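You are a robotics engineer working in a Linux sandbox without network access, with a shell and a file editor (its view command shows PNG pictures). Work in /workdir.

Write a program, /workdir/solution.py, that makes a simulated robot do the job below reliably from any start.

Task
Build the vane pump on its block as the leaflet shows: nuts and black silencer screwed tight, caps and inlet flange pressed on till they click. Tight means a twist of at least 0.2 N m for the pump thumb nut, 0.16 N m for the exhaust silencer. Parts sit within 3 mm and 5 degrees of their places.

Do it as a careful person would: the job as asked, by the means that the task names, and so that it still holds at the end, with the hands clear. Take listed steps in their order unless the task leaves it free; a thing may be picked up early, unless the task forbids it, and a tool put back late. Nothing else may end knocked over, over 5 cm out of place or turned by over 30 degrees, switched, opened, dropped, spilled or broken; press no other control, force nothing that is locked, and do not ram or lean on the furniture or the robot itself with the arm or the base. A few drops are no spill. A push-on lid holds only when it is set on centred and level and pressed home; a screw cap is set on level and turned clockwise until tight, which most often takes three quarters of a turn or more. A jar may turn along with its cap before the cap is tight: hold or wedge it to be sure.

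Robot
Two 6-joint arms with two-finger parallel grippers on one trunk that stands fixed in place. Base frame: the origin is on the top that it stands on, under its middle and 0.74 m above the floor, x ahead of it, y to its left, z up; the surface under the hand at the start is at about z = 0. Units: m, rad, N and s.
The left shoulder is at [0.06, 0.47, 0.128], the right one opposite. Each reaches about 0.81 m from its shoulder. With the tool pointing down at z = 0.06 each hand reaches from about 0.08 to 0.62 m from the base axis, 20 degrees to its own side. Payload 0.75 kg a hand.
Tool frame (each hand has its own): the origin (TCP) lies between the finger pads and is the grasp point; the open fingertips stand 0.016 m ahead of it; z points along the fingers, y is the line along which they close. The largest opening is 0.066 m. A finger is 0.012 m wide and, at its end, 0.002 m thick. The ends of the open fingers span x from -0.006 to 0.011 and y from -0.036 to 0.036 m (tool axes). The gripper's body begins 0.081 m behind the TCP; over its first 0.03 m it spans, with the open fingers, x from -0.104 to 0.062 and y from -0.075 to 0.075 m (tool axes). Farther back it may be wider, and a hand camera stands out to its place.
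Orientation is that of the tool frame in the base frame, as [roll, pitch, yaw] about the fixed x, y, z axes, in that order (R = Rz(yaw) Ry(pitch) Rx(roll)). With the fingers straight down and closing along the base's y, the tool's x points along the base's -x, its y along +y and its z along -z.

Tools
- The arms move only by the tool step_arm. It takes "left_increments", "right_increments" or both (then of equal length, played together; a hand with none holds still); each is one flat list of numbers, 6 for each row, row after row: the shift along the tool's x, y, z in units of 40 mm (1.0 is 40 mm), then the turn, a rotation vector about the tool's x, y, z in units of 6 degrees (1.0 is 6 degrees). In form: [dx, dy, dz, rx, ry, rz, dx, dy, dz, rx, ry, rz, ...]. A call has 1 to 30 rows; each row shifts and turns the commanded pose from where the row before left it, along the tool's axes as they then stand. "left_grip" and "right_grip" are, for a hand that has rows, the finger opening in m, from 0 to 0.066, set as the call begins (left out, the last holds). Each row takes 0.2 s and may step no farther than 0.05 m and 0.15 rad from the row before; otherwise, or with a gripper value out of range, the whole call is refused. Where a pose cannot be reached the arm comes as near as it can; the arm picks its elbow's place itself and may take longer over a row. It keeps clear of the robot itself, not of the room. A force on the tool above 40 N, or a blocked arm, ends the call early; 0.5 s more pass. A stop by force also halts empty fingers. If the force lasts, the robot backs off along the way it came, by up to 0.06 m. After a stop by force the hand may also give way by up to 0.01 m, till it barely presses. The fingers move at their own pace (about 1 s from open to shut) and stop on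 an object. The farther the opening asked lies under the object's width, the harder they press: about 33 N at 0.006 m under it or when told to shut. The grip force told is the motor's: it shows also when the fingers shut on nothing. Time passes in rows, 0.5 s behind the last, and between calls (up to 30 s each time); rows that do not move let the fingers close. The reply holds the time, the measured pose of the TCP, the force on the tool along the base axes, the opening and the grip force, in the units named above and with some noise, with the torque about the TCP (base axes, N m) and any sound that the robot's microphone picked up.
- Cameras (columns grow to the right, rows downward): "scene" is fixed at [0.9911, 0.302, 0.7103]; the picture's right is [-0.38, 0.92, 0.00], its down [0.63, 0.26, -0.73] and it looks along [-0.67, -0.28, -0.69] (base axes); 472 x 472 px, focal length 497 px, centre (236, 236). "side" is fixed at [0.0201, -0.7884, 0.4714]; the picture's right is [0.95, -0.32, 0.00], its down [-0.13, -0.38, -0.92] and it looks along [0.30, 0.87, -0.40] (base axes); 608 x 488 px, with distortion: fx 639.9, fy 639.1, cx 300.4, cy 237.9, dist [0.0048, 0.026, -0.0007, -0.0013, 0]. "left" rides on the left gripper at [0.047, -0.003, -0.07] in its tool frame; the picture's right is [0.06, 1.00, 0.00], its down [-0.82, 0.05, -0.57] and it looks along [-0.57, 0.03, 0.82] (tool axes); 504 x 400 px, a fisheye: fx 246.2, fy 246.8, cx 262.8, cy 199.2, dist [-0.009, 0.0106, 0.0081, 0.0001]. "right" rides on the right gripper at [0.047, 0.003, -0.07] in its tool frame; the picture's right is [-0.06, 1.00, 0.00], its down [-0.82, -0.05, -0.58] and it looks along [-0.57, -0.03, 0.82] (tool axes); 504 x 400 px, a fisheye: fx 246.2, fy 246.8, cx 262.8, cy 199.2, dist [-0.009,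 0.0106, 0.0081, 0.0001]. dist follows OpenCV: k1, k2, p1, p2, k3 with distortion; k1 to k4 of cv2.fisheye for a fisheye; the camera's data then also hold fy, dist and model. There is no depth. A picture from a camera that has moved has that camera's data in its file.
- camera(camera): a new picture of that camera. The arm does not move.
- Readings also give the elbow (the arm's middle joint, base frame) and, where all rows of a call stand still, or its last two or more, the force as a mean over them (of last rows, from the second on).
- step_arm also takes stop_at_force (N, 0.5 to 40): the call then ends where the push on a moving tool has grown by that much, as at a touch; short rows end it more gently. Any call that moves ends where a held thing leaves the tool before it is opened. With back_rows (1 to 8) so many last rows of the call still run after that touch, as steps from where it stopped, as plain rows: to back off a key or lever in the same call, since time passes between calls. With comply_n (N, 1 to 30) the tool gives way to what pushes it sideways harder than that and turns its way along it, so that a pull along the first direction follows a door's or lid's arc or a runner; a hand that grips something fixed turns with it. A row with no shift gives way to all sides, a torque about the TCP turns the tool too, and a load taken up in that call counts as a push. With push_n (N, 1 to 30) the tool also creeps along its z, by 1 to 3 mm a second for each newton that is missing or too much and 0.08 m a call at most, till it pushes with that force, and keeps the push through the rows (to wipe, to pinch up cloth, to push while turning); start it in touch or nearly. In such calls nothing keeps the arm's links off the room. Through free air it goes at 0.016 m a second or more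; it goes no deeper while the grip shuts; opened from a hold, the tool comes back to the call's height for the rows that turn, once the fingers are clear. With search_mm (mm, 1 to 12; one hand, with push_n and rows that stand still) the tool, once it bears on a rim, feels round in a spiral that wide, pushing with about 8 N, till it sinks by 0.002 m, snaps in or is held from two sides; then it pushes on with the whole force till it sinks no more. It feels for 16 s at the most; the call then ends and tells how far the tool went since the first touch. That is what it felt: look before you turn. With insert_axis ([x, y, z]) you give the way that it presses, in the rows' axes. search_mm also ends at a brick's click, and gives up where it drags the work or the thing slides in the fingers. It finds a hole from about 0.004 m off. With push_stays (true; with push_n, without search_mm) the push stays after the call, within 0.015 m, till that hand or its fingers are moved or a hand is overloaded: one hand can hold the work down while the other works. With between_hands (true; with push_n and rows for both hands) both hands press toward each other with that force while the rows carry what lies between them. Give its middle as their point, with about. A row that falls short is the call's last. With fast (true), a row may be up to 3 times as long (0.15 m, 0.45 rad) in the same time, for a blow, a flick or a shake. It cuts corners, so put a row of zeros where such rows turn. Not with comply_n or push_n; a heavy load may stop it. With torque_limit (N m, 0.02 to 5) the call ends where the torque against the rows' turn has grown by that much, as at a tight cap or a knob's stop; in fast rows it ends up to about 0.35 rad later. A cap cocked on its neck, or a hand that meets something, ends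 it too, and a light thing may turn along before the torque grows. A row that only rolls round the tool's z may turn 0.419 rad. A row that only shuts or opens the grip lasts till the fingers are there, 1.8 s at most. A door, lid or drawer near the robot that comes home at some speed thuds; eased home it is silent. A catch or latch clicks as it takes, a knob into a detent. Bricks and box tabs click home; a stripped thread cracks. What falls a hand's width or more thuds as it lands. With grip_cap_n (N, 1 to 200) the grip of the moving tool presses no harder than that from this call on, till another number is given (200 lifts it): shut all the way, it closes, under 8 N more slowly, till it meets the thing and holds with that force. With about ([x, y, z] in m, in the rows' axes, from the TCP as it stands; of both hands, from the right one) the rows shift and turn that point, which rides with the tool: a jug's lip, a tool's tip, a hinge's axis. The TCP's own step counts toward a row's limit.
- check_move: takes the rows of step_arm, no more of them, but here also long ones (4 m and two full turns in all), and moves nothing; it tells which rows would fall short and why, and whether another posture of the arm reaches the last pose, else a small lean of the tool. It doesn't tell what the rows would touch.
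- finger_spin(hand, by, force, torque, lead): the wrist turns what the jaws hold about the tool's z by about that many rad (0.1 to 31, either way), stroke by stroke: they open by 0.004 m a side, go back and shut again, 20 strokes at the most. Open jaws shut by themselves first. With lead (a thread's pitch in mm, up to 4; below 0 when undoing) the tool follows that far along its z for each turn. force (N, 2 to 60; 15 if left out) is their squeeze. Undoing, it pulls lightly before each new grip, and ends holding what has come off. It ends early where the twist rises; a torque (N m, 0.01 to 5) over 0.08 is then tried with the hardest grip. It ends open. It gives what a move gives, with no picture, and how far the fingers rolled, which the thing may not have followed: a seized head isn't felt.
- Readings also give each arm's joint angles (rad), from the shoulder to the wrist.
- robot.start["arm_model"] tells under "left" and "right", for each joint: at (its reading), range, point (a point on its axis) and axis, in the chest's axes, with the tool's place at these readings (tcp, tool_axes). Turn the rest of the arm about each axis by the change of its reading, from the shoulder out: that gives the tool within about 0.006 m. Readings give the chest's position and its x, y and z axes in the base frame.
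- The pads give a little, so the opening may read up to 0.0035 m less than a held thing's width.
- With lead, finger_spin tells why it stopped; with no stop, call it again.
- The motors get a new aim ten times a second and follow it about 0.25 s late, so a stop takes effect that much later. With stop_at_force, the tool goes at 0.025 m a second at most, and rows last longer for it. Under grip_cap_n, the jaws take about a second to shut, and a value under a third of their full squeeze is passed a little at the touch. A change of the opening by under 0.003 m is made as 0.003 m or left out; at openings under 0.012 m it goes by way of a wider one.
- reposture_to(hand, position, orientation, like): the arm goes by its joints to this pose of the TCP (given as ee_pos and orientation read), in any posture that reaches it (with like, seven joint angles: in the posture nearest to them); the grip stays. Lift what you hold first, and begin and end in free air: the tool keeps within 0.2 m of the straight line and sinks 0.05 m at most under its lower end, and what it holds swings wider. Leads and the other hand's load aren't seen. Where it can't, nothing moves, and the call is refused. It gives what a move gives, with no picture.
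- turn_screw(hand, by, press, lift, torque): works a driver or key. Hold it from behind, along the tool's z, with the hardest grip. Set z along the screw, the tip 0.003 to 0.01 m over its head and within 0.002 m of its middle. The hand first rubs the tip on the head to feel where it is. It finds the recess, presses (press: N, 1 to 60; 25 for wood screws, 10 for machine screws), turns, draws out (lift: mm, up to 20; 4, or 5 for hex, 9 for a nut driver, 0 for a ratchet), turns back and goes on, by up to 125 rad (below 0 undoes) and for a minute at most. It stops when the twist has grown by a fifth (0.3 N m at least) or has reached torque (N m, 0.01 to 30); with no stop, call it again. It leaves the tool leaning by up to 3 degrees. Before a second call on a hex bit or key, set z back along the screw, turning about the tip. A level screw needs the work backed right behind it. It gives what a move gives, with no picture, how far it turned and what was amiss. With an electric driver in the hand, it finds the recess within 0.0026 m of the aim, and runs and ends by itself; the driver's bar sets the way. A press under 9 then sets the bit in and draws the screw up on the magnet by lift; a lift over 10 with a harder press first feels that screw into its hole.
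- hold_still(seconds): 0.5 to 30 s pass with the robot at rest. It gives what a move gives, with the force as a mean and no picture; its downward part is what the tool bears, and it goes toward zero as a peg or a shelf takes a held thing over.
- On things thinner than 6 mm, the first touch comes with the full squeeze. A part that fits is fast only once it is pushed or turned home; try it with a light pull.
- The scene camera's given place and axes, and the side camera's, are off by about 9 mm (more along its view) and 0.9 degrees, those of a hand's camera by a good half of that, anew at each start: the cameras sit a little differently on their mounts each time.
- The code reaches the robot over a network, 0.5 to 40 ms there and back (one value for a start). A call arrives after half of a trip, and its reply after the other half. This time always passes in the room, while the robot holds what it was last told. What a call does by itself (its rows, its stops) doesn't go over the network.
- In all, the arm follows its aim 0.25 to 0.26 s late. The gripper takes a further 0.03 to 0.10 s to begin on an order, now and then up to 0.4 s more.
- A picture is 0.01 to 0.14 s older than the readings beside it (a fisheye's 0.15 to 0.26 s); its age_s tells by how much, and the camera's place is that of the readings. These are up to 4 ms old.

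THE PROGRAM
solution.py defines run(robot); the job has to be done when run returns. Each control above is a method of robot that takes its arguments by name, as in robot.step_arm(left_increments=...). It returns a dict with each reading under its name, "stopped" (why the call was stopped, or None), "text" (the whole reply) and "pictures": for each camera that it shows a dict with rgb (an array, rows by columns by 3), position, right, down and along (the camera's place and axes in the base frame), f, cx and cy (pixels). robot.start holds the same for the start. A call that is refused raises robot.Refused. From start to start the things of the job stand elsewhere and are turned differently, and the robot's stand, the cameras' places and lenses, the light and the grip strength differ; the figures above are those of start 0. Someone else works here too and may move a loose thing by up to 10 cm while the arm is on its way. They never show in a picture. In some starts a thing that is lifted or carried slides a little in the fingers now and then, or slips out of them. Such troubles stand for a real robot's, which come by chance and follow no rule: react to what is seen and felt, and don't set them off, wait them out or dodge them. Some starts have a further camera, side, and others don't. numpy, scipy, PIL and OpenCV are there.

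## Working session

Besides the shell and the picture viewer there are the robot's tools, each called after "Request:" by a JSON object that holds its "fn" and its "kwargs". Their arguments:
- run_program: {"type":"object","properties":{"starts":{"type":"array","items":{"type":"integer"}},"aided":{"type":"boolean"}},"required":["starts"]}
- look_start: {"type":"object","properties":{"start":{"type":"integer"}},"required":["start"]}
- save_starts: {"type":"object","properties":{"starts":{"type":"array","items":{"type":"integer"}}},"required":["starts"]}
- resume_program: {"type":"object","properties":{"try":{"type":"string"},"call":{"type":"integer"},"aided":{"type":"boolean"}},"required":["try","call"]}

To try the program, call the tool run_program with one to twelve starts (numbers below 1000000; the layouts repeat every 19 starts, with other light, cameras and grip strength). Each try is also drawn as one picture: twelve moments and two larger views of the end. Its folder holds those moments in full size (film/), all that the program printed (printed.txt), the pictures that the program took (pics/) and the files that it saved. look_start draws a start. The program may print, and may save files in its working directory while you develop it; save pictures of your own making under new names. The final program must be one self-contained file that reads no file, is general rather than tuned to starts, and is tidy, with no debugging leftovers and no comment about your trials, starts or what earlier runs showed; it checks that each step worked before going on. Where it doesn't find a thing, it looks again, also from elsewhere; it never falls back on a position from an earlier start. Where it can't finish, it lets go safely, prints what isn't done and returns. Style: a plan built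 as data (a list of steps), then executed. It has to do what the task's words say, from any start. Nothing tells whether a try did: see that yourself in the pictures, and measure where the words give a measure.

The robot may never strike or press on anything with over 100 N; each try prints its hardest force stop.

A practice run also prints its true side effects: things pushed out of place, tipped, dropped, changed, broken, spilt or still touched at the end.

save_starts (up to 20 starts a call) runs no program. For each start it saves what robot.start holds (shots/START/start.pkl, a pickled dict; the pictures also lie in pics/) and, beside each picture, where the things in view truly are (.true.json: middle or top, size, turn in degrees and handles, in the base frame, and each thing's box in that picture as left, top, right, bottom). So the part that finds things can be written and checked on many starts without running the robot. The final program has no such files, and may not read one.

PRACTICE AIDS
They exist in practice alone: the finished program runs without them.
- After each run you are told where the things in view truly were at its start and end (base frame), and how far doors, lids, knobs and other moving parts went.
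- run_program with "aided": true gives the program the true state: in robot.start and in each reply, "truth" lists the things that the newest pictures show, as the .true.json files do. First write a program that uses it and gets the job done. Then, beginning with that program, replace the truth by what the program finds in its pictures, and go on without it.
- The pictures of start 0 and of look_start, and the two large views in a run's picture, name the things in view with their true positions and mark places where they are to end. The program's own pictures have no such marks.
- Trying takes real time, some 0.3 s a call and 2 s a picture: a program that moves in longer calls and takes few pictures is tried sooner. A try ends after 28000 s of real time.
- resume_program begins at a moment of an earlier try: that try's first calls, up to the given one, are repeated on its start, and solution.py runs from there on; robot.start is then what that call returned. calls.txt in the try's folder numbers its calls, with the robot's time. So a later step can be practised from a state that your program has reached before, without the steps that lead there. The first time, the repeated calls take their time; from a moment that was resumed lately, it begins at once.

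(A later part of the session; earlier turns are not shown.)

```bash
cd /workdir; cat src/e_find.py src/f_bench.py src/g_route.py | grep -v "#DEV"
```

```text
# ---------------------------------------------------------------- finding things on the table

SIGHT = 0.6


class Chart:
    """A view drawn to scale onto level planes, in a square round a centre, for matching outlines."""
    LEVEL = 0.006

    def __init__(self, view, centre, size, cell):
        self.view, self.cell, self.spectra = view, cell, {}
        self.count = fft.next_fast_len(int(size / cell))
        steps = (np.arange(self.count) - self.count // 2) * cell
        self.grid = np.stack(np.meshgrid(centre[0] + steps, centre[1] + steps, indexing="ij"), -1)

    def spectrum(self, level):
        """The transform of the edges on one level: their clearness, turned by twice their angle."""
        if level not in self.spectra:
            points = np.dstack([self.grid, np.full(self.grid.shape[:2], level * self.LEVEL)])
            coarse = points[::4, ::4].reshape(-1, 3)
            seen = self.view.sees(coarse) & (norm(coarse - self.view.T[:3, 3]) < SIGHT)
            seen = cv2.resize(seen.reshape(len(points[::4]), -1).astype(np.float32), points.shape[:2]) > 0.9
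            image = np.log(np.maximum(self.view.sample(self.view.project(points)), 0) + 30)
            slope = (cv2.Sobel(image, -1, 0, 1) + 1j * cv2.Sobel(image, -1, 1, 0)) / 8
            field = (slope ** 2).mean(-1) / ((np.abs(slope) ** 2).mean(-1) + Edges.FAINT ** 2) * seen
            self.spectra[level] = fft.fft2(gaussian_filter(field, 0.7).astype(np.complex64))
        return self.spectra[level]

    def matches(self, shape, rest, period, keep):
        """The best poses of a shape that rests like this and may be turned any way."""
        points, tangents, _, _, seen = visible_edges(shape, apply(inv(rest), (0, 0, 5.0)))
        points, tangents = apply(rest, points[seen]), tangents[seen] @ rest[:3, :3].T
        places, ways = points[:, 0] + 1j * points[:, 1], -(tangents[:, 0] + 1j * tangents[:, 1]) ** 2
        levels = np.round(points[:, 2] / self.LEVEL).astype(int)
        main = [level for level in set(levels) if np.abs(ways[levels == level]).sum() > 0.08 * np.abs(ways).sum()]
        turns = int(period * np.abs(places).max() / (2.2 * self.cell)) + 1
        yaws, scores = np.arange(turns) * period / turns, []
        for yaw in yaws:
            total = 0
            for level in main:
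                at = places[levels == level] * np.exp(1j * yaw) / self.cell
                stencil = np.zeros((self.count, self.count), np.complex64)
                np.add.at(stencil, (np.round(at.real).astype(int), np.round(at.imag).astype(int)),
                          ways[levels == level] * np.exp(2j * yaw))
                total = total + self.spectrum(level) * fft.fft2(stencil).conj()
            scores.append(fft.ifft2(total).real / np.abs(ways).sum())
        best, turn = np.max(scores, 0), np.argmax(scores, 0)
        peaks = np.argwhere((best == maximum_filter(best, 9)) & (best > 0.15))
        peaks = sorted(map(tuple, peaks), key=lambda at: -best[at])[:keep]
        return [(best[at], shift(*self.grid[at]) @ turn_z(yaws[turn[at]]) @ rest) for at in peaks]


def table_spread(T, along, up, tilt, turn):
    """The covariance, in a thing's own axes, of such doubts about its place on the table."""
    to_own = adjoint(inv(T) @ shift(*T[:2, 3]))
    return to_own @ np.diag(np.array([along, along, up, tilt, tilt, turn]) ** 2) @ to_own.T


def best_fit(view, shape, guess, covariance, tries, reaches=(12, 6, 3, 2)):
    """The best of several fits that begin round about the guess."""
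    starts = np.random.default_rng(0).multivariate_normal(np.zeros(6), covariance, tries) * 0.6
    starts[0] = 0
    return max((fit_shape([view], shape, guess, covariance, reaches, guess @ pose(w[:3], w[3:])) for w in starts),
               key=lambda fit: fit.support)


class Thing:
    """Something of a kind that stands at T, or is held there with a grip."""

    def __init__(self, kind, T, grip=None):
        self.kind, self.T, self.grip = kind, T, grip

    def middle(self):
        return apply(self.T, self.kind.solid.middle)


def tint_fits(view, kind, T, height=0):
    """Whether the picture has the kind's colour where such a thing, from this height up, would stand."""
    points = apply(T, kind.solid.points[kind.solid.points[:, 2] >= height])
    points = points[view.sees(points, 0)]
    if len(points) < 3:
        return False
    mask = np.zeros(view.rgb.shape[:2], np.uint8)
    cv2.fillConvexPoly(mask, cv2.convexHull(view.project(points).round().astype(np.int32)), 1)
    inner = cv2.erode(mask, np.ones((3, 3), np.uint8))
    around = cv2.dilate(mask, np.ones((21, 21), np.uint8)) > cv2.dilate(mask, np.ones((7, 7), np.uint8))
    own, table = (np.percentile(view.image[where], share, 0) + 10
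                  for where, share in (((inner if inner.any() else mask) > 0, 50), (around, 60)))
    red, green, blue = np.log(own / table)
    tint = np.array([red - green, blue - green, (red + green + blue) / 3])
    return (tint > kind.tint[0]).all() and (tint < kind.tint[1]).all()


def weigh(views, kind, T, along, up, tilt, turn):
    """Fit a part to all views at once. Each view scores on its own, as its camera may be a little off."""
    T = fit_shape(views, kind.shape, T, table_spread(T, along, up, tilt, turn), (8, 5, 3, 2)).T
    doubt = table_spread(T, 0.0012, 0.0006, 0.005, 0.01)
    fits = [fit_shape([view], kind.shape, T, doubt, (2, 2)) for view in views[:5]]
    return Fit(T, np.mean([fit.score for fit in fits]), sum(fit.support for fit in fits))


def merit(fit):
    return fit.score ** 3 * fit.support


class Bench:
    """What is known of the table: fixtures, loose parts, and parts that are built in."""

    def __init__(self, block):
        self.block = Thing(BLOCK, block)
        self.fixtures = [self.block, Thing(BACK_WALL, block), Thing(GREASE_BOX, block), Thing(TRUNK, np.eye(4)),
                         *[Thing(ARM_FOOT, shift(SHOULDER[0], side * SHOULDER[1])) for side in (1, -1)]]
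        self.loose = [Thing(kind, block @ shift(RACK_X * MM, y * MM, RACK_FOOT * MM)) for kind, y in RACKED]
        self.built, self.ruled_out = [], []

    def things(self, but=None):
        return [thing for thing in self.fixtures + self.loose + self.built if thing is not but]

    def build_in(self, part):
        """Plates and stators become part of the block's shape, which then has more edges to go by."""
        if part.kind.period > np.pi:
            T = inv(self.block.T) @ part.T
            self.block.kind = Kind("block", self.block.kind.shape + [prism.placed(T) for prism in part.kind.shape])
        else:
            self.built.append(part)

    def room(self, solid, T, but=None):
        """The least gap between a solid at T and the things on the table."""
        back = inv(T)
        return min(solid.apart(thing.kind.solid, back @ thing.T) for thing in self.things(but))

    def taken(self, points, but=None):
        return any(thing.kind.solid.distance(apply(inv(thing.T), points)) < 0 for thing in self.things(but))

    def floor(self, point):
        """The height of what lies under a point: the table, the rack or the block."""
        local = apply(inv(self.block.T), point)
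        return max([0, *(prism.z1 for prism in self.block.kind.shape if prism.solid and prism.z1 < local[2] + 0.003
                         and (Prism.DIRECTIONS @ local[:2] < prism.support).all())])

    def screened(self, view, kind, T, but=None):
        """The view, knowing of the things that may hide something of this kind at T."""
        view, eye = copy.copy(view), view.T[:3, 3]
        way = apply(T, kind.solid.middle) - eye
        for thing in self.things(but):
            share = np.clip((thing.middle() - eye) @ way / (way @ way), 0, 1)
            if norm(eye + share * way - thing.middle()) < thing.kind.solid.radius + share * kind.solid.radius:
                view.screens = view.screens + bodies(thing.kind.shape, thing.T)
        return view

    def showing(self, views, kind, T, but=None):
        """The views, nearest first, in which most of such a thing would show."""
        near = sorted((view for view in views if norm(view.T[:3, 3] - T[:3, 3]) < SIGHT),
                      key=lambda view: norm(view.T[:3, 3] - T[:3, 3]))
        screened = (self.screened(view, kind, T, but) for view in near)
        return [view for view in screened if Edges(view, kind.shape, T, 1).share > 0.6]

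    def judge(self, views, kind, T, leaning):
        """How well the views bear out a thing of this kind near T: its height, colour and edges."""
        views = self.showing(views, kind, T)[:8]
        free = weigh(views, kind, T, 0.01, 0.01, 0.2 if leaning else 0.005, 0.06) if views else None
        if (not views or abs(free.T[2, 3] - T[2, 3]) > (0.02 if leaning else 0.006)
                or self.taken(apply(free.T, [kind.solid.middle]))
                or np.mean([tint_fits(view, kind, free.T) for view in views[:4]]) < 0.5):
            return Fit(T)
        if not leaning:
            free.T = fit_shape(views, kind.shape, T, table_spread(T, 0.01, 0.0005, 0.005, 0.06), (3, 2), free.T).T
        return free

    def lifted(self, view, kind, T, highest):
        """T, slid toward the camera till it lies on the known things and not in them; None if that is too far."""
        ray = view.T[:3, 3] - T[:3, 3]
        places = (shift(*ray * rise / ray[2]) @ T for rise in np.arange(0, highest + MM, 0.003))
        return next((T for T in places if self.room(kind.solid, T) > (-0.003 if highest else -0.008)), None)

    def candidates(self, view, kind, rest, highest, leaning):
        """Places in a view that look like a part lying this way, on the table or on something low."""
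        if view.chart is None:
            foot = view.on_level(view.centre - (0, 0.3 * view.focal[1]), 0)
            view.chart = Chart(view, view.T[:3, 3] + np.clip(foot - view.T[:3, 3], -0.2, 0.2),
                               np.clip(2 * view.T[2, 3], 0.3, 0.7), np.clip(view.T[2, 3] / 150, 0.001, 0.0022))
        upright = abs(rest[2, 2]) > 0.9
        turns = [0, 180] if kind.period > np.pi else [0] if upright else [0, 90, 180, 270]
        doubts = (0.005, 0.005, 0.2, 0.15) if leaning else (0.005, 0.001, 0.005, 0.15)
        matches = view.chart.matches(kind.shape, rest, kind.period if upright else 2 * np.pi, 40)
        places = (self.lifted(view, kind, T, highest) for _, T in matches if tint_fits(view, kind, T))
        places = (T for T in places if T is not None and self.showing([view], kind, T)
                  and not any(thing.kind is kind and norm(thing.middle() - Thing(kind, T).middle()) < 0.012
                              for thing in self.ruled_out))
        for place in islice(places, 6 if highest else 4):
            seen = self.screened(view, kind, place)
            for turn in (turn_z(turn * DEG) for turn in turns):
                T = place @ (turn if leaning else inv(rest) @ turn @ rest)
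                fit = fit_shape([seen], kind.shape, T, table_spread(T, *doubts), (7, 4, 2))
                if fit.score > 0.4 and tint_fits(seen, kind, fit.T):
                    yield fit.T

    def search(self, views, kind, fallen=False):
        """The best fit of a further part of this kind. A fallen one may lie any way, and on other things."""
        best = Fit(None)
        ways = [(rest, False) for rest in kind.rests] + [(rest, True) for rest in kind.leans]
        for view, (rest, leaning) in product(views, ways if fallen else ways[:1]):
            fits = [self.judge(views, kind, T, leaning)
                    for T in self.candidates(view, kind, rest, 0.04 * fallen, leaning)]
            best = max([best, *(fit for fit in fits if fit.score > (0.42 if fallen else 0.5))], key=merit)
            if best.score > 0.68:
                break
        return best

    def identify(self, views, part):
        """How a part lies, from close views: of all ways to rest on a level, else at any height and slant."""
        kind, middle = part.kind, part.middle()
        views = [self.screened(view, kind, part.T, part) for view in views]
        ways = [turn_z(yaw) @ rest for rest in kind.rests
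                for yaw in np.arange(0, (kind.period or 0.1) if abs(rest[2, 2]) > 0.9 else 6.28, 20 * DEG)]
        best = max((weigh(views, kind, shift(*middle[:2], level) @ T, 0.005, 0.0006, 0.005, 0.2)
                    for T in ways for level in {0, self.floor(middle)}), key=merit)
        if best.score < 0.72:
            ways = [shift(*middle - apply(T, kind.solid.middle)) @ T for T in ways] + [part.T, part.T @ turn_z(np.pi)]
            free = max((weigh(views, kind, T, 0.005, 0.005, 0.25, 0.2) for T in ways), key=merit)
            best = free if merit(free) > 1.5 * merit(best) else best
        return best

    def find_leaflet(self, views):
        """Fit the leaflet's stand, which faces the robot from behind the block."""
        views = sorted(views, key=lambda view: -view.sees(apply(self.block.T @ shift(0.2), LEAFLET.solid.points)).sum())
        guesses = [self.block.T @ shift(0.21, y) for y in np.arange(-0.2, 0.21, 0.025)]
        fits = [fit_shape(views[:5], LEAFLET.shape, T, table_spread(T, 0.03, 0.001, 0.003, 0.08), (20, 12, 6, 3))
                for T in guesses]
        self.fixtures.append(Thing(LEAFLET, max(fits, key=lambda fit: fit.support).T))


# ---------------------------------------------------------------- choosing grips and ways

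CRUISE = 0.19
STEEPEST = 58
PAD = shift(0.0033, 0, 0.011)
Grasp = namedtuple("Grasp", "cost tool grip gap")
Leg = namedtuple("Leg", "arm take give target")


def lean(yaw, pitch=0):
    """The tool pointing down, turned by yaw and then tipped towards its camera (degrees)."""
    return turn_z(yaw * DEG) @ turn_y(-pitch * DEG) @ DOWN


def slant(tool):
    return np.arccos(np.clip(-tool[2, 2], -1, 1))


def raised(T, by):
    return shift(z=by) @ T


def backed(tool, by):
    """The tool drawn up and back, but not along the line on which its fingers close."""
    return shift(*by * unit((0, 0, 1) - tool[2, 1] * tool[:3, 1])) @ tool


def at_height(T, z):
    return raised(T, z - T[2, 3])


def swung(T, axis, angle):
    """A pose turned about the upright through a point."""
    return shift(*axis[:2]) @ turn_z(angle) @ shift(*-axis[:2]) @ T


def tips(tool):
    return apply(tool, FINGER_CORNERS[0][:4] * MM)


def tips_on(point, tool):
    """The tool, turned as it is, with the middle between its fingertips on a point."""
    return shift(*point - apply(tool, (PAD[0, 3], 0, 0.016))) @ tool


@lru_cache(None)
def holds(kind, grip):
    """The poses of the tool in a part's frame for this grip. In each, the fingertips
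    stay off the table however the part may lie."""
    found = []
    upwards = [np.array([0, 0, 1.0])] + [rest[2, :3] * (s, s, 1) for rest in kind.rests for s in (1, -1)]
    pitches = [0] if grip.endwise and not kind.period else np.r_[-4, 4, np.arange(-180, 180, 7.5)]
    pitches = [pitch for pitch in pitches if abs(pitch) < 35 or not grip.hooked]
    for yaw, pitch, roll in product(grip.sides, pitches, (90, -90) if grip.endwise else (0,)):
        G = shift(*grip.middle) @ turn_x(roll * DEG) @ lean(yaw, pitch) @ inv(PAD) @ shift(-grip.aside)
        for up in upwards:
            if abs(up @ G[:3, 1]) < 0.1 and up @ G[:3, 2] < -np.cos(STEEPEST * DEG):
                heights = kind.solid.points @ up
                floor = heights.min() + min(2.5 * MM, np.ptp(heights) / 3)
                G = shift(*up * max(floor - (tips(G) @ up).min(), 0)) @ G
        if grip.hooked or hand(round(grip.width / MM) + 3).apart(kind.solid, inv(G)) > 0:
            found.append(G)
    return found


def strain(arm, tool):
    """What a pose costs for slant, stretch and nearness to the joints' ends (inf if out of reach)."""
    q = arm.joints(tool)
    if (q < LOWEST).any() or (q > HIGHEST).any():
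        return np.inf
    return (0.3 * (slant(tool) / (35 * DEG)) ** 2 + 3 * max(1 - q[2], 0) ** 2 + 0.1 * q[3] ** 2
            + 0.01 * q[5] ** 2 + 2 * max(abs(q[5]) - 2.5, 0) ** 2 + 3 * max(q[4] - 1.9, 0, 0.5 - q[4]) ** 2)


def in_reach(arm, tool):
    """The pose, tipped outward as little as is needed to reach it with a bent elbow."""
    outward = unit((tool[:3, 3] - arm.chain.shoulder) * [1, 1, 0])
    for angle in np.arange(0, 45, 2.5) * DEG:
        tipped = pose(tool[:3, 3], np.cross(outward, (0, 0, angle))) @ shift(*-tool[:3, 3]) @ tool
        if arm.joints(tipped)[2] > 0.7:
            return tipped
    return tool


def column(arm, T, top):
    """Joint angles straight up from T to the height of `top`."""
    heights = np.linspace(T[2, 3], top[2, 3], int(abs(top[2, 3] - T[2, 3]) / 0.03) + 2)[1:]
    return [arm.joints(in_reach(arm, at_height(T, z))) for z in heights if z > T[2, 3]]


class Router:
    """Chooses the arm, the grip and, where one grip won't do, stops on the table on a part's way."""
    LEG = 1.0

    def __init__(self, bench, arms):
        self.bench, self.arms = bench, arms
        self.barred = []

    def room(self, tool, gap, but=None, leeway=0):
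        """The least gap between the hand and anything else, as if all but the table gave way by `leeway`."""
        solid = hand(round(gap / MM))
        return min(self.bench.room(solid, tool, but) + leeway, 2 * lowest(solid, tool))

    def grasp(self, arm, grip, tool, but=None, leeway=0):
        """The cost of coming down to this pose, and the opening to do it with."""
        back = backed(tool, 0.05)
        above = [backed(tool, 0.02), in_reach(arm, back), in_reach(arm, at_height(back, CRUISE))]
        best = Grasp(np.inf, tool, grip, 0)
        if not all(arm.reaches(T) for T in above) or not arm.reaches(raised(tool, 0.025)):
            return best
        worry = sum(weight for other, T, weight in self.barred
                    if other is arm and norm(twist(inv(T) @ tool) / ROW) < 1.5)
        shut = self.room(tool, grip.width, but, leeway)
        for extra, gap in zip((0, 0.15, 1.5), grip.openings) if shut > MM else ():
            if worry + extra + 0.15 > best.cost:
                break
            room = min(shut, self.room(tool, gap, but, leeway))
            if room > MM:
                room = min(room, *(self.room(T, gap, but, leeway) for T in above))
            if room > MM and worry + extra + (2.5 * MM / room) ** 2 < best.cost:
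                best = Grasp(worry + extra + (2.5 * MM / room) ** 2, tool, grip, gap)
        return best

    def options(self, part, T, grips, steepest=STEEPEST, leeway=0):
        """For each arm and hold, the best grasp of the part if it were at T."""
        kind, found = part.kind, {}
        spins = [turn_z(a) for a in np.arange(0, 6.28, kind.period or 15 * DEG)]
        for index, (grip, G) in enumerate((grip, G) for grip in grips for G in holds(kind, grip)):
            tools = [tool for tool in (T @ spin @ G for spin in spins)
                     if abs(tool[2, 1]) < (0.75 if kind.period or leeway else 0.15) and slant(tool) < steepest * DEG]
            for arm in self.arms:
                best = Grasp(8.0, None, grip, 0)
                costs = [strain(arm, tool) + 0.4 * (slant(tool) / (steepest * DEG)) ** 2 + 8 * tool[2, 1] ** 2
                         for tool in tools]
                for cost, tool in sorted(zip(costs, tools), key=lambda pair: pair[0]):
                    if cost + 0.05 > best.cost:
                        break
                    grasp = self.grasp(arm, grip, tool, part, leeway)
                    best = min(best, grasp._replace(cost=cost + grasp.cost), key=lambda grasp: grasp.cost)
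                if best.tool is not None:
                    found[arm, index] = best
        return found

    def stops(self, part, rests):
        """Poses for a part, in these rests, on free spots of the table that are handy for both arms."""
        kind, spots = part.kind, []
        probe = Solid([Prism(circle(kind.solid.radius / MM + 25, step=6), 0, 60)])
        grid = [(x, y) for x in np.arange(0.12, 0.5, 0.02) for y in np.arange(-0.4, 0.41, 0.02)]
        for spot in sorted(grid, key=lambda spot: np.hypot(spot[0] - SHOULDER[0], abs(spot[1]) + SHOULDER[1])):
            if (len(spots) < 8 and all(norm(np.subtract(spot, other)) > 0.09 for other in spots)
                    and self.bench.room(probe, shift(*spot), part) > 0):
                spots.append(spot)
        return [shift(*spot) @ turn_z(yaw) @ rest for spot in spots for rest in rests
                for yaw in np.arange(0, (kind.period or 0.1) if abs(rest[2, 2]) > 0.9 else 6.28, 45 * DEG)]

    def leg(self, taking, giving, target):
        """The cheapest leg that joins these options, with its cost."""
        shared = [(self.LEG + taking[key].cost + giving[key].cost, Leg(key[0], taking[key], giving[key], target))
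                  for key in taking if key in giving]
        return min(shared, key=lambda pair: pair[0], default=(np.inf, None))

    def route(self, part, target, steepest):
        """The legs that take a part to the target, to be held there at no more than this slant."""
        kind = part.kind
        start, goal = self.options(part, part.T, kind.grips), self.options(part, target, kind.grips[:1], steepest)
        if not start or not goal:
            return None
        cost, last = self.leg(start, goal, target)
        best = (cost, [last] if last else None)
        if cost < 2 * self.LEG + 1:
            return best[1]
        rests = [rest for rest in kind.rests if rest[2, 2] > (0.9 if part.T[2, 2] > 0.9 else -0.9)]
        stops = [(T, self.options(part, T, kind.grips)) for T in self.stops(part, rests)]
        reached = [(0.0, [], start)]
        for _ in range(3):
            further = []
            for T, options in stops:
                ways = [(so_far, legs, *self.leg(taking, options, T)) for so_far, legs, taking in reached]
                so_far, legs, cost, leg = min(ways, key=lambda way: way[0] + way[2], default=(np.inf, 0, 0, 0))
                if so_far + cost + self.LEG < best[0]:
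                    further.append((so_far + cost, legs + [leg], options))
                    rest, last = self.leg(options, goal, target)
                    if so_far + cost + rest < best[0]:
                        best = (so_far + cost + rest, legs + [leg, last])
            reached = further
        return best[1]

    def lift(self, part, leeway=0):
        """The best way to just pick a part up, as a leg that ends anywhere."""
        options = self.options(part, part.T, [*part.kind.grips, *part.kind.spares], leeway=leeway)
        arm, index = min(options, key=lambda key: options[key].cost, default=(None, None))
        return arm and Leg(arm, options[arm, index], None, None)

    def hinders(self, other, part):
        """Whether the fingers could get at the part if this other one were gone."""
        self.bench.loose.remove(other)
        freed = self.options(part, part.T, part.kind.grips)
        self.bench.loose.append(other)
        return bool(freed)

    def unblock(self, part):
        """What to put elsewhere when a part has no route, and its leg: a neighbour that is in the way,
        else the part itself, if need be with the fingers brushing what is beside it."""
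        neighbours = sorted(self.bench.loose, key=lambda other: norm(other.middle() - part.middle()))[1:4]
        hemmed_in = not self.options(part, part.T, part.kind.grips)
        tries = [(other, 0) for other in neighbours if hemmed_in and self.hinders(other, part)]
        for thing, leeway in tries + [(part, 0), (part, 0.0015), (part, 0.003)]:
            leg = self.lift(thing, leeway)
            if leg:
                return thing, leg
        return part, None
```

```bash
cd /workdir; cp solution.py /tmp/clean_055.py
```

```text
(no output)
```

Request:
{"fn": "run_program", "kwargs": {"starts": [314,315,316,317,318,319,320,321,322,323], "aided": false}}

```text
start 314: the program ran to its end; ended at 2144 s after 1165 calls; force stops 0; side effects: none; picture: runs/055_start314/film.png
truly, at the start (base frame, m): tall rotor middle [0.518, 0.284, 0.015], turned 57.0 degrees; tall stator middle [0.156, 0.145, 0.015], turned 119.0 degrees; dividing plate middle [0.31, 0.18, 0.005], turned -36.0 degrees; short rotor middle [0.102, -0.282, 0.01], turned -114.0 degrees; short stator middle [0.227, -0.384, 0.01], turned 93.0 degrees; end plate middle [0.42, -0.317, 0.006], turned -118.0 degrees; brown vane middle [0.19, -0.046, 0.019], turned -90.0 degrees; brown vane middle [0.19, -0.082, 0.019], turned -90.0 degrees; black vane middle [0.19, -0.118, 0.014], turned -90.0 degrees; black vane middle [0.19, -0.154, 0.014], turned -90.0 degrees; pump thumb nut middle [0.339, -0.481, 0.009], turned 49.0 degrees; pump thumb nut middle [0.436, -0.193, 0.009], turned -150.0 degrees; shaft cap middle [0.447, -0.028, 0.009], turned 155.0 degrees; inlet flange middle [0.26, 0.077, 0.015], turned 90.0 degrees; ballast cap middle [0.441, -0.093, 0.009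], turned 150.0 degrees; exhaust silencer middle [0.266, 0.046, 0.016], turned 100.0 degrees
truly, at the end (base frame, m): tall rotor middle [0.34, -0.094, 0.049], turned -90.0 degrees; tall stator middle [0.34, -0.1, 0.049], turned -90.0 degrees; dividing plate middle [0.34, -0.1, 0.069], turned -90.0 degrees; short rotor middle [0.34, -0.094, 0.084], turned -90.0 degrees; short stator middle [0.34, -0.101, 0.084], turned -90.0 degrees; end plate middle [0.34, -0.101, 0.1], turned -90.0 degrees; brown vane middle [0.326, -0.093, 0.049], turned 91.0 degrees; brown vane middle [0.355, -0.093, 0.049], turned -89.0 degrees; black vane middle [0.354, -0.094, 0.084], turned -90.0 degrees; black vane middle [0.325, -0.094, 0.084], turned 87.0 degrees; pump thumb nut middle [0.34, -0.058, 0.115], turned -147.0 degrees; pump thumb nut middle [0.34, -0.142, 0.115], turned -11.0 degrees; shaft cap middle [0.34, -0.094, 0.117], turned -165.0 degrees; inlet flange middle [0.268, -0.049, 0.047], turned 135.0 degrees; ballast cap middle [0.268, -0.1, 0.041], turned -33.0 degrees; exhaust silencer middle [0.268, -0.151, 0.052], turned -168.0 degrees
The pump is built.

start 315: the program ran to its end; ended at 2218 s after 1200 calls; force stops 0; side effects: none; picture: runs/055_start315/film.png
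truly, at the start (base frame, m): tall rotor middle [0.077, -0.203, 0.015], turned 140.0 degrees; tall stator middle [0.169, 0.248, 0.015], turned 2.0 degrees; dividing plate middle [0.45, 0.233, 0.005], turned -90.0 degrees; short rotor middle [0.519, -0.137, 0.01], turned -47.0 degrees; short stator middle [0.211, -0.382, 0.01], turned 100.0 degrees; end plate middle [0.434, -0.253, 0.006], turned 180.0 degrees; brown vane middle [0.24, 0.004, 0.019], turned -90.0 degrees; brown vane middle [0.24, -0.032, 0.019], turned -90.0 degrees; black vane middle [0.24, -0.068, 0.014], turned -90.0 degrees; black vane middle [0.24, -0.104, 0.014], turned -90.0 degrees; pump thumb nut middle [0.304, -0.307, 0.009], turned 135.0 degrees; pump thumb nut middle [0.481, -0.013, 0.009], turned 138.0 degrees; shaft cap middle [0.407, -0.489, 0.009], turned 116.0 degrees; inlet flange middle [0.337, 0.254, 0.015], turned 114.0 degrees; ballast cap middle [0.326, 0.103, 0.009], turned -141.0 degrees; exhaust silencer middle [0.165, 0.03, 0.016], turned -124.0 degrees
truly, at the end (base frame, m): tall rotor middle [0.39, -0.044, 0.049], turned 89.0 degrees; tall stator middle [0.39, -0.051, 0.049], turned -90.0 degrees; dividing plate middle [0.39, -0.05, 0.069], turned -90.0 degrees; short rotor middle [0.39, -0.044, 0.084], turned -90.0 degrees; short stator middle [0.389, -0.05, 0.084], turned -90.0 degrees; end plate middle [0.39, -0.05, 0.1], turned -90.0 degrees; brown vane middle [0.375, -0.044, 0.049], turned 85.0 degrees; brown vane middle [0.404, -0.044, 0.049], turned -91.0 degrees; black vane middle [0.404, -0.044, 0.084], turned -92.0 degrees; black vane middle [0.374, -0.044, 0.084], turned 90.0 degrees; pump thumb nut middle [0.39, -0.092, 0.115], turned -94.0 degrees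; pump thumb nut middle [0.39, -0.008, 0.115], turned 65.0 degrees; shaft cap middle [0.39, -0.044, 0.117], turned -155.0 degrees; inlet flange middle [0.318, 0.001, 0.047], turned 99.0 degrees; ballast cap middle [0.318, -0.05, 0.041], turned 41.0 degrees; exhaust silencer middle [0.318, -0.101, 0.052], turned -166.0 degrees
The pump is built.

start 316: the program ran to its end; ended at 2052 s after 1131 calls; force stops 2, the hardest at 40 N; side effects: none; picture: runs/055_start316/film.png
truly, at the start (base frame, m): tall rotor middle [0.331, 0.254, 0.015], turned -161.0 degrees; tall stator middle [0.15, 0.324, 0.015], turned 48.0 degrees; dividing plate middle [0.485, 0.464, 0.005], turned -89.0 degrees; short rotor middle [0.264, 0.226, 0.01], turned -67.0 degrees; short stator middle [0.426, -0.234, 0.01], turned 150.0 degrees; end plate middle [0.269, -0.113, 0.006], turned 80.0 degrees; brown vane middle [0.14, 0.154, 0.019], turned -90.0 degrees; brown vane middle [0.14, 0.118, 0.019], turned -90.0 degrees; black vane middle [0.14, 0.082, 0.014], turned -90.0 degrees; black vane middle [0.14, 0.046, 0.014], turned -90.0 degrees; pump thumb nut middle [0.387, -0.006, 0.009], turned -120.0 degrees; pump thumb nut middle [0.146, -0.055, 0.009], turned -75.0 degrees; shaft cap middle [0.348, -0.069, 0.009], turned 93.0 degrees; inlet flange middle [0.394, 0.166, 0.015], turned -128.0 degrees; ballast cap middle [0.099, 0.209, 0.009], turned -15.0 degrees; exhaust silencer middle [0.253, 0.368, 0.016], turned 161.0 degrees
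truly, at the end (base frame, m): tall rotor middle [0.29, 0.106, 0.049], turned -91.0 degrees; tall stator middle [0.29, 0.099, 0.049], turned -90.0 degrees; dividing plate middle [0.29, 0.1, 0.069], turned -90.0 degrees; short rotor middle [0.29, 0.106, 0.084], turned -88.0 degrees; short stator middle [0.29, 0.1, 0.084], turned -90.0 degrees; end plate middle [0.29, 0.099, 0.1], turned -90.0 degrees; brown vane middle [0.274, 0.106, 0.049], turned 90.0 degrees; brown vane middle [0.304, 0.106, 0.049], turned -90.0 degrees; black vane middle [0.305, 0.107, 0.084], turned -87.0 degrees; black vane middle [0.275, 0.106, 0.084], turned 92.0 degrees; pump thumb nut middle [0.29, 0.058, 0.115], turned -10.0 degrees; pump thumb nut middle [0.29, 0.142, 0.115], turned 54.0 degrees; shaft cap middle [0.29, 0.106, 0.117], turned 63.0 degrees; inlet flange middle [0.218, 0.151, 0.047], turned -158.0 degrees; ballast cap middle [0.218, 0.1, 0.041], turned -150.0 degrees; exhaust silencer middle [0.218, 0.049, 0.052], turned 52.0 degrees
stack the tall stator: the left arm was stopped: out of reach
The pump is built.

start 317: the program ran to its end; ended at 2331 s after 1215 calls; force stops 0; side effects: none; picture: runs/055_start317/film.png
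truly, at the start (base frame, m): tall rotor middle [0.107, -0.009, 0.015], turned 123.0 degrees; tall stator middle [0.253, 0.204, 0.015], turned 77.0 degrees; dividing plate middle [0.21, 0.327, 0.005], turned 165.0 degrees; short rotor middle [0.374, -0.363, 0.01], turned 0.0 degrees; short stator middle [0.479, -0.305, 0.01], turned 84.0 degrees; end plate middle [0.3, -0.221, 0.006], turned -82.0 degrees; brown vane middle [0.19, 0.054, 0.019], turned -90.0 degrees; brown vane middle [0.19, 0.018, 0.019], turned -90.0 degrees; black vane middle [0.19, -0.018, 0.014], turned -90.0 degrees; black vane middle [0.19, -0.054, 0.014], turned -90.0 degrees; pump thumb nut middle [0.47, -0.144, 0.009], turned 164.0 degrees; pump thumb nut middle [0.08, -0.166, 0.009], turned -30.0 degrees; shaft cap middle [0.194, -0.255, 0.009], turned 153.0 degrees; inlet flange middle [0.398, 0.168, 0.015], turned 30.0 degrees; ballast cap middle [0.067, 0.095, 0.009], turned -36.0 degrees; exhaust silencer middle [0.446, -0.08, 0.016], turned 158.0 degrees
truly, at the end (base frame, m): tall rotor middle [0.34, 0.006, 0.049], turned 90.0 degrees; tall stator middle [0.34, -0.001, 0.049], turned -90.0 degrees; dividing plate middle [0.34, 0.001, 0.069], turned -90.0 degrees; short rotor middle [0.34, 0.006, 0.084], turned 90.0 degrees; short stator middle [0.34, 0.0, 0.084], turned -90.0 degrees; end plate middle [0.34, 0.0, 0.1], turned -90.0 degrees; brown vane middle [0.326, 0.006, 0.049], turned 91.0 degrees; brown vane middle [0.355, 0.005, 0.049], turned -91.0 degrees; black vane middle [0.354, 0.006, 0.084], turned -89.0 degrees; black vane middle [0.326, 0.006, 0.084], turned 93.0 degrees; pump thumb nut middle [0.34, -0.042, 0.115], turned -73.0 degrees; pump thumb nut middle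 [0.34, 0.042, 0.115], turned 169.0 degrees; shaft cap middle [0.34, 0.006, 0.117], turned -176.0 degrees; inlet flange middle [0.268, 0.051, 0.047], turned 30.0 degrees; ballast cap middle [0.268, 0.0, 0.041], turned 99.0 degrees; exhaust silencer middle [0.268, -0.051, 0.052], turned 83.0 degrees
The pump is built.

start 318: the program ran to its end; ended at 2448 s after 1284 calls; force stops 0; side effects: none; picture: runs/055_start318/film.png
truly, at the start (base frame, m): tall rotor middle [0.182, 0.197, 0.015], turned -130.0 degrees; tall stator middle [0.019, 0.214, 0.015], turned 81.0 degrees; dividing plate middle [0.237, 0.328, 0.005], turned 75.0 degrees; short rotor middle [0.33, -0.029, 0.01], turned -118.0 degrees; short stator middle [0.021, -0.131, 0.01], turned -3.0 degrees; end plate middle [0.158, -0.247, 0.006], turned -2.0 degrees; brown vane middle [0.09, 0.054, 0.019], turned -90.0 degrees; brown vane middle [0.09, 0.018, 0.019], turned -90.0 degrees; black vane middle [0.09, -0.018, 0.014], turned -90.0 degrees; black vane middle [0.09, -0.054, 0.014], turned -90.0 degrees; pump thumb nut middle [0.325, -0.233, 0.009], turned -97.0 degrees; pump thumb nut middle [0.195, -0.365, 0.009], turned 96.0 degrees; shaft cap middle [0.383, -0.28, 0.009], turned -30.0 degrees; inlet flange middle [0.336, 0.05, 0.015], turned -46.0 degrees; ballast cap middle [0.399, 0.342, 0.009], turned -103.0 degrees; exhaust silencer middle [0.329, -0.152, 0.016], turned 32.0 degrees
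truly, at the end (base frame, m): tall rotor middle [0.24, 0.006, 0.049], turned -88.0 degrees; tall stator middle [0.24, -0.001, 0.049], turned -90.0 degrees; dividing plate middle [0.24, 0.0, 0.069], turned -90.0 degrees; short rotor middle [0.24, 0.006, 0.084], turned -87.0 degrees; short stator middle [0.24, -0.001, 0.084], turned -90.0 degrees; end plate middle [0.24, 0.0, 0.1], turned -90.0 degrees; brown vane middle [0.254, 0.007, 0.049], turned -88.0 degrees; brown vane middle [0.226, 0.005, 0.049], turned 92.0 degrees; black vane middle [0.225, 0.006, 0.084], turned 90.0 degrees; black vane middle [0.254, 0.007, 0.084], turned -88.0 degrees; pump thumb nut middle [0.24, -0.042, 0.115], turned -49.0 degrees; pump thumb nut middle [0.24, 0.042, 0.115], turned -140.0 degrees; shaft cap middle [0.24, 0.006, 0.117], turned 24.0 degrees; inlet flange middle [0.168, 0.051, 0.047], turned -151.0 degrees; ballast cap middle [0.168, 0.0, 0.041], turned 63.0 degrees; exhaust silencer middle [0.168, -0.051, 0.052], turned -23.0 degrees
slot the black vane: the black vane has slid too far in the fingers
screw the pump thumb nut: the pump thumb nut isn't between the fingers
The pump is built.

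start 319: the program ran to its end; ended at 2309 s after 1231 calls; force stops 1, the hardest at 40 N; side effects: none; picture: runs/055_start319/film.png
truly, at the start (base frame, m): tall rotor middle [0.178, 0.258, 0.015], turned 104.0 degrees; tall stator middle [0.364, 0.149, 0.015], turned -72.0 degrees; dividing plate middle [0.445, 0.327, 0.005], turned 94.0 degrees; short rotor middle [0.199, -0.284, 0.01], turned 36.0 degrees; short stator middle [0.297, -0.39, 0.01], turned 163.0 degrees; end plate middle [0.333, -0.264, 0.006], turned -134.0 degrees; brown vane middle [0.24, 0.004, 0.019], turned -90.0 degrees; brown vane middle [0.24, -0.032, 0.019], turned -90.0 degrees; black vane middle [0.24, -0.068, 0.014], turned -90.0 degrees; black vane middle [0.24, -0.104, 0.014], turned -90.0 degrees; pump thumb nut middle [0.439, -0.403, 0.009], turned 67.0 degrees; pump thumb nut middle [0.468, -0.321, 0.009], turned 86.0 degrees; shaft cap middle [0.472, -0.097, 0.009], turned 97.0 degrees; inlet flange middle [0.481, 0.238, 0.015], turned -13.0 degrees; ballast cap middle [0.26, 0.106, 0.009], turned -80.0 degrees; exhaust silencer middle [0.187, 0.065, 0.016], turned -162.0 degrees
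truly, at the end (base frame, m): tall rotor middle [0.39, -0.044, 0.049], turned 89.0 degrees; tall stator middle [0.39, -0.051, 0.049], turned -90.0 degrees; dividing plate middle [0.39, -0.051, 0.069], turned -90.0 degrees; short rotor middle [0.39, -0.044, 0.084], turned 90.0 degrees; short stator middle [0.39, -0.05, 0.084], turned -90.0 degrees; end plate middle [0.39, -0.05, 0.1], turned -90.0 degrees; brown vane middle [0.376, -0.043, 0.049], turned 89.0 degrees; brown vane middle [0.404, -0.044, 0.049], turned -90.0 degrees; black vane middle [0.404, -0.043, 0.084], turned -88.0 degrees; black vane middle [0.376, -0.043, 0.084], turned 89.0 degrees; pump thumb nut middle [0.39, -0.008, 0.115], turned -139.0 degrees; pump thumb nut middle [0.39, -0.092, 0.115], turned -159.0 degrees; shaft cap middle [0.39, -0.044, 0.117], turned 71.0 degrees; inlet flange middle [0.318, 0.001, 0.047], turned -29.0 degrees; ballast cap middle [0.318, -0.05, 0.041], turned 133.0 degrees; exhaust silencer middle [0.318, -0.101, 0.052], turned -7.0 degrees
stack the dividing plate: the dividing plate isn't between the fingers
stack the short stator: the short stator isn't between the fingers
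The pump is built.

start 320: the program ran to its end; ended at 1991 s after 1100 calls; force stops 0; side effects: none; picture: runs/055_start320/film.png
truly, at the start (base frame, m): tall rotor middle [0.224, 0.382, 0.015], turned 163.0 degrees; tall stator middle [0.217, 0.202, 0.015], turned 170.0 degrees; dividing plate middle [0.356, 0.453, 0.005], turned 67.0 degrees; short rotor middle [0.446, -0.322, 0.01], turned 10.0 degrees; short stator middle [0.276, -0.348, 0.01], turned 175.0 degrees; end plate middle [0.294, -0.214, 0.006], turned 172.0 degrees; brown vane middle [0.19, 0.104, 0.019], turned -90.0 degrees; brown vane middle [0.19, 0.068, 0.019], turned -90.0 degrees; black vane middle [0.19, 0.032, 0.014], turned -90.0 degrees; black vane middle [0.19, -0.004, 0.014], turned -90.0 degrees; pump thumb nut middle [0.355, 0.231, 0.009], turned 80.0 degrees; pump thumb nut middle [0.44, 0.176, 0.009], turned 47.0 degrees; shaft cap middle [0.403, -0.097, 0.009], turned -116.0 degrees; inlet flange middle [0.396, 0.284, 0.015], turned -7.0 degrees; ballast cap middle [0.391, 0.178, 0.009], turned 153.0 degrees; exhaust silencer middle [0.123, 0.05, 0.016], turned 152.0 degrees
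truly, at the end (base frame, m): tall rotor middle [0.34, 0.056, 0.049], turned -90.0 degrees; tall stator middle [0.34, 0.049, 0.049], turned -90.0 degrees; dividing plate middle [0.34, 0.05, 0.069], turned -90.0 degrees; short rotor middle [0.34, 0.056, 0.084], turned 90.0 degrees; short stator middle [0.34, 0.05, 0.084], turned -90.0 degrees; end plate middle [0.34, 0.049, 0.1], turned -90.0 degrees; brown vane middle [0.326, 0.056, 0.049], turned 87.0 degrees; brown vane middle [0.355, 0.056, 0.049], turned -92.0 degrees; black vane middle [0.354, 0.056, 0.084], turned -90.0 degrees; black vane middle [0.326, 0.056, 0.084], turned 91.0 degrees; pump thumb nut middle [0.34, 0.092, 0.115], turned 156.0 degrees; pump thumb nut middle [0.34, 0.008, 0.115], turned 126.0 degrees; shaft cap middle [0.34, 0.056, 0.117], turned -90.0 degrees; inlet flange middle [0.268, 0.101, 0.047], turned -24.0 degrees; ballast cap middle [0.268, 0.05, 0.041], turned -134.0 degrees; exhaust silencer middle [0.268, -0.001, 0.052], turned 5.0 degrees
The pump is built.

start 321: the program ran to its end; ended at 2391 s after 1284 calls; force stops 0; side effects: none; picture: runs/055_start321/film.png
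truly, at the start (base frame, m): tall rotor middle [0.457, 0.031, 0.015], turned 177.0 degrees; tall stator middle [0.227, 0.392, 0.015], turned 155.0 degrees; dividing plate middle [0.091, 0.167, 0.005], turned -139.0 degrees; short rotor middle [0.353, -0.207, 0.01], turned 50.0 degrees; short stator middle [0.22, -0.193, 0.01], turned 113.0 degrees; end plate middle [0.473, -0.346, 0.006], turned -35.0 degrees; brown vane middle [0.24, 0.104, 0.019], turned -90.0 degrees; brown vane middle [0.24, 0.068, 0.019], turned -90.0 degrees; black vane middle [0.24, 0.032, 0.014], turned -90.0 degrees; black vane middle [0.24, -0.004, 0.014], turned -90.0 degrees; pump thumb nut middle [0.435, -0.261, 0.009], turned -72.0 degrees; pump thumb nut middle [0.503, 0.122, 0.009], turned 31.0 degrees; shaft cap middle [0.592, -0.212, 0.009], turned -168.0 degrees; inlet flange middle [0.423, 0.418, 0.015], turned 95.0 degrees; ballast cap middle [0.226, 0.205, 0.009], turned 91.0 degrees; exhaust silencer middle [0.518, -0.027, 0.016], turned -153.0 degrees
truly, at the end (base frame, m): tall rotor middle [0.39, 0.056, 0.049], turned 90.0 degrees; tall stator middle [0.39, 0.049, 0.049], turned -90.0 degrees; dividing plate middle [0.39, 0.05, 0.069], turned -90.0 degrees; short rotor middle [0.39, 0.056, 0.084], turned 91.0 degrees; short stator middle [0.39, 0.05, 0.084], turned -90.0 degrees; end plate middle [0.39, 0.05, 0.1], turned -90.0 degrees; brown vane middle [0.376, 0.056, 0.049], turned 90.0 degrees; brown vane middle [0.405, 0.056, 0.049], turned -90.0 degrees; black vane middle [0.404, 0.056, 0.084], turned -90.0 degrees; black vane middle [0.376, 0.055, 0.084], turned 90.0 degrees; pump thumb nut middle [0.39, 0.092, 0.115], turned 100.0 degrees; pump thumb nut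 middle [0.39, 0.008, 0.115], turned 100.0 degrees; shaft cap middle [0.39, 0.056, 0.117], turned -106.0 degrees; inlet flange middle [0.318, 0.101, 0.047], turned 52.0 degrees; ballast cap middle [0.318, 0.05, 0.041], turned 151.0 degrees; exhaust silencer middle [0.318, -0.001, 0.052], turned 110.0 degrees
The pump is built.

start 322: the program ran to its end; ended at 2318 s after 1210 calls; force stops 0; side effects: none; picture: runs/055_start322/film.png
truly, at the start (base frame, m): tall rotor middle [0.372, 0.188, 0.015], turned 94.0 degrees; tall stator middle [0.181, 0.246, 0.015], turned 94.0 degrees; dividing plate middle [-0.002, 0.167, 0.005], turned -121.0 degrees; short rotor middle [0.073, -0.07, 0.01], turned 130.0 degrees; short stator middle [0.112, -0.277, 0.01], turned -69.0 degrees; end plate middle [0.391, -0.326, 0.006], turned 140.0 degrees; brown vane middle [0.14, 0.104, 0.019], turned -90.0 degrees; brown vane middle [0.14, 0.068, 0.019], turned -90.0 degrees; black vane middle [0.14, 0.032, 0.014], turned -90.0 degrees; black vane middle [0.14, -0.004, 0.014], turned -90.0 degrees; pump thumb nut middle [0.41, -0.038, 0.009], turned 2.0 degrees; pump thumb nut middle [0.242, -0.152, 0.009], turned -34.0 degrees; shaft cap middle [0.196, -0.165, 0.009], turned 83.0 degrees; inlet flange middle [0.263, 0.243, 0.015], turned 100.0 degrees; ballast cap middle [0.121, 0.156, 0.009], turned -145.0 degrees; exhaust silencer middle [0.391, 0.1, 0.016], turned 148.0 degrees
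truly, at the end (base frame, m): tall rotor middle [0.29, 0.056, 0.049], turned 90.0 degrees; tall stator middle [0.29, 0.049, 0.049], turned -90.0 degrees; dividing plate middle [0.29, 0.05, 0.069], turned -90.0 degrees; short rotor middle [0.29, 0.056, 0.084], turned 92.0 degrees; short stator middle [0.29, 0.05, 0.084], turned -90.0 degrees; end plate middle [0.29, 0.05, 0.1], turned -90.0 degrees; brown vane middle [0.276, 0.056, 0.049], turned 90.0 degrees; brown vane middle [0.304, 0.056, 0.049], turned -90.0 degrees; black vane middle [0.304, 0.056, 0.084], turned -91.0 degrees; black vane middle [0.276, 0.055, 0.084], turned 90.0 degrees; pump thumb nut middle [0.29, 0.008, 0.115], turned 128.0 degrees; pump thumb nut middle [0.29, 0.092, 0.115], turned 106.0 degrees; shaft cap middle [0.29, 0.056, 0.117], turned 98.0 degrees; inlet flange middle [0.218, 0.101, 0.047], turned 100.0 degrees; ballast cap middle [0.218, 0.05, 0.042], turned 79.0 degrees; exhaust silencer middle [0.218, -0.001, 0.052], turned 19.0 degrees
The pump is built.

start 323: the program ran to its end; ended at 2427 s after 1252 calls; force stops 5, the hardest at 40 N; side effects: none; picture: runs/055_start323/film.png
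truly, at the start (base frame, m): tall rotor middle [0.231, 0.293, 0.015], turned -158.0 degrees; tall stator middle [0.141, 0.097, 0.015], turned -82.0 degrees; dividing plate middle [0.441, 0.218, 0.005], turned 93.0 degrees; short rotor middle [0.236, -0.108, 0.01], turned -94.0 degrees; short stator middle [0.48, -0.156, 0.01], turned -164.0 degrees; end plate middle [0.288, -0.252, 0.006], turned 28.0 degrees; brown vane middle [0.24, 0.104, 0.019], turned -90.0 degrees; brown vane middle [0.24, 0.068, 0.019], turned -90.0 degrees; black vane middle [0.24, 0.032, 0.014], turned -90.0 degrees; black vane middle [0.24, -0.004, 0.014], turned -90.0 degrees; pump thumb nut middle [0.388, -0.211, 0.009], turned -166.0 degrees; pump thumb nut middle [0.321, -0.16, 0.009], turned -79.0 degrees; shaft cap middle [0.41, -0.283, 0.009], turned -96.0 degrees; inlet flange middle [0.264, 0.212, 0.015], turned 2.0 degrees; ballast cap middle [0.643, 0.255, 0.009], turned 42.0 degrees; exhaust silencer middle [0.521, -0.073, 0.016], turned 153.0 degrees
truly, at the end (base frame, m): tall rotor middle [0.39, 0.056, 0.049], turned -88.0 degrees; tall stator middle [0.39, 0.049, 0.049], turned -90.0 degrees; dividing plate middle [0.39, 0.05, 0.069], turned -90.0 degrees; short rotor middle [0.39, 0.056, 0.084], turned -88.0 degrees; short stator middle [0.39, 0.05, 0.084], turned -90.0 degrees; end plate middle [0.39, 0.05, 0.1], turned -90.0 degrees; brown vane middle [0.375, 0.056, 0.049], turned 91.0 degrees; brown vane middle [0.406, 0.057, 0.049], turned -91.0 degrees; black vane middle [0.404, 0.057, 0.084], turned -89.0 degrees; black vane middle [0.375, 0.056, 0.084], turned 90.0 degrees; pump thumb nut middle [0.39, 0.092, 0.115], turned -43.0 degrees; pump thumb nut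 middle [0.39, 0.008, 0.115], turned -151.0 degrees; shaft cap middle [0.39, 0.056, 0.117], turned -82.0 degrees; inlet flange middle [0.318, 0.101, 0.047], turned 17.0 degrees; ballast cap middle [0.318, 0.05, 0.041], turned 88.0 degrees; exhaust silencer middle [0.318, -0.001, 0.052], turned -19.0 degrees
The pump is built.
```

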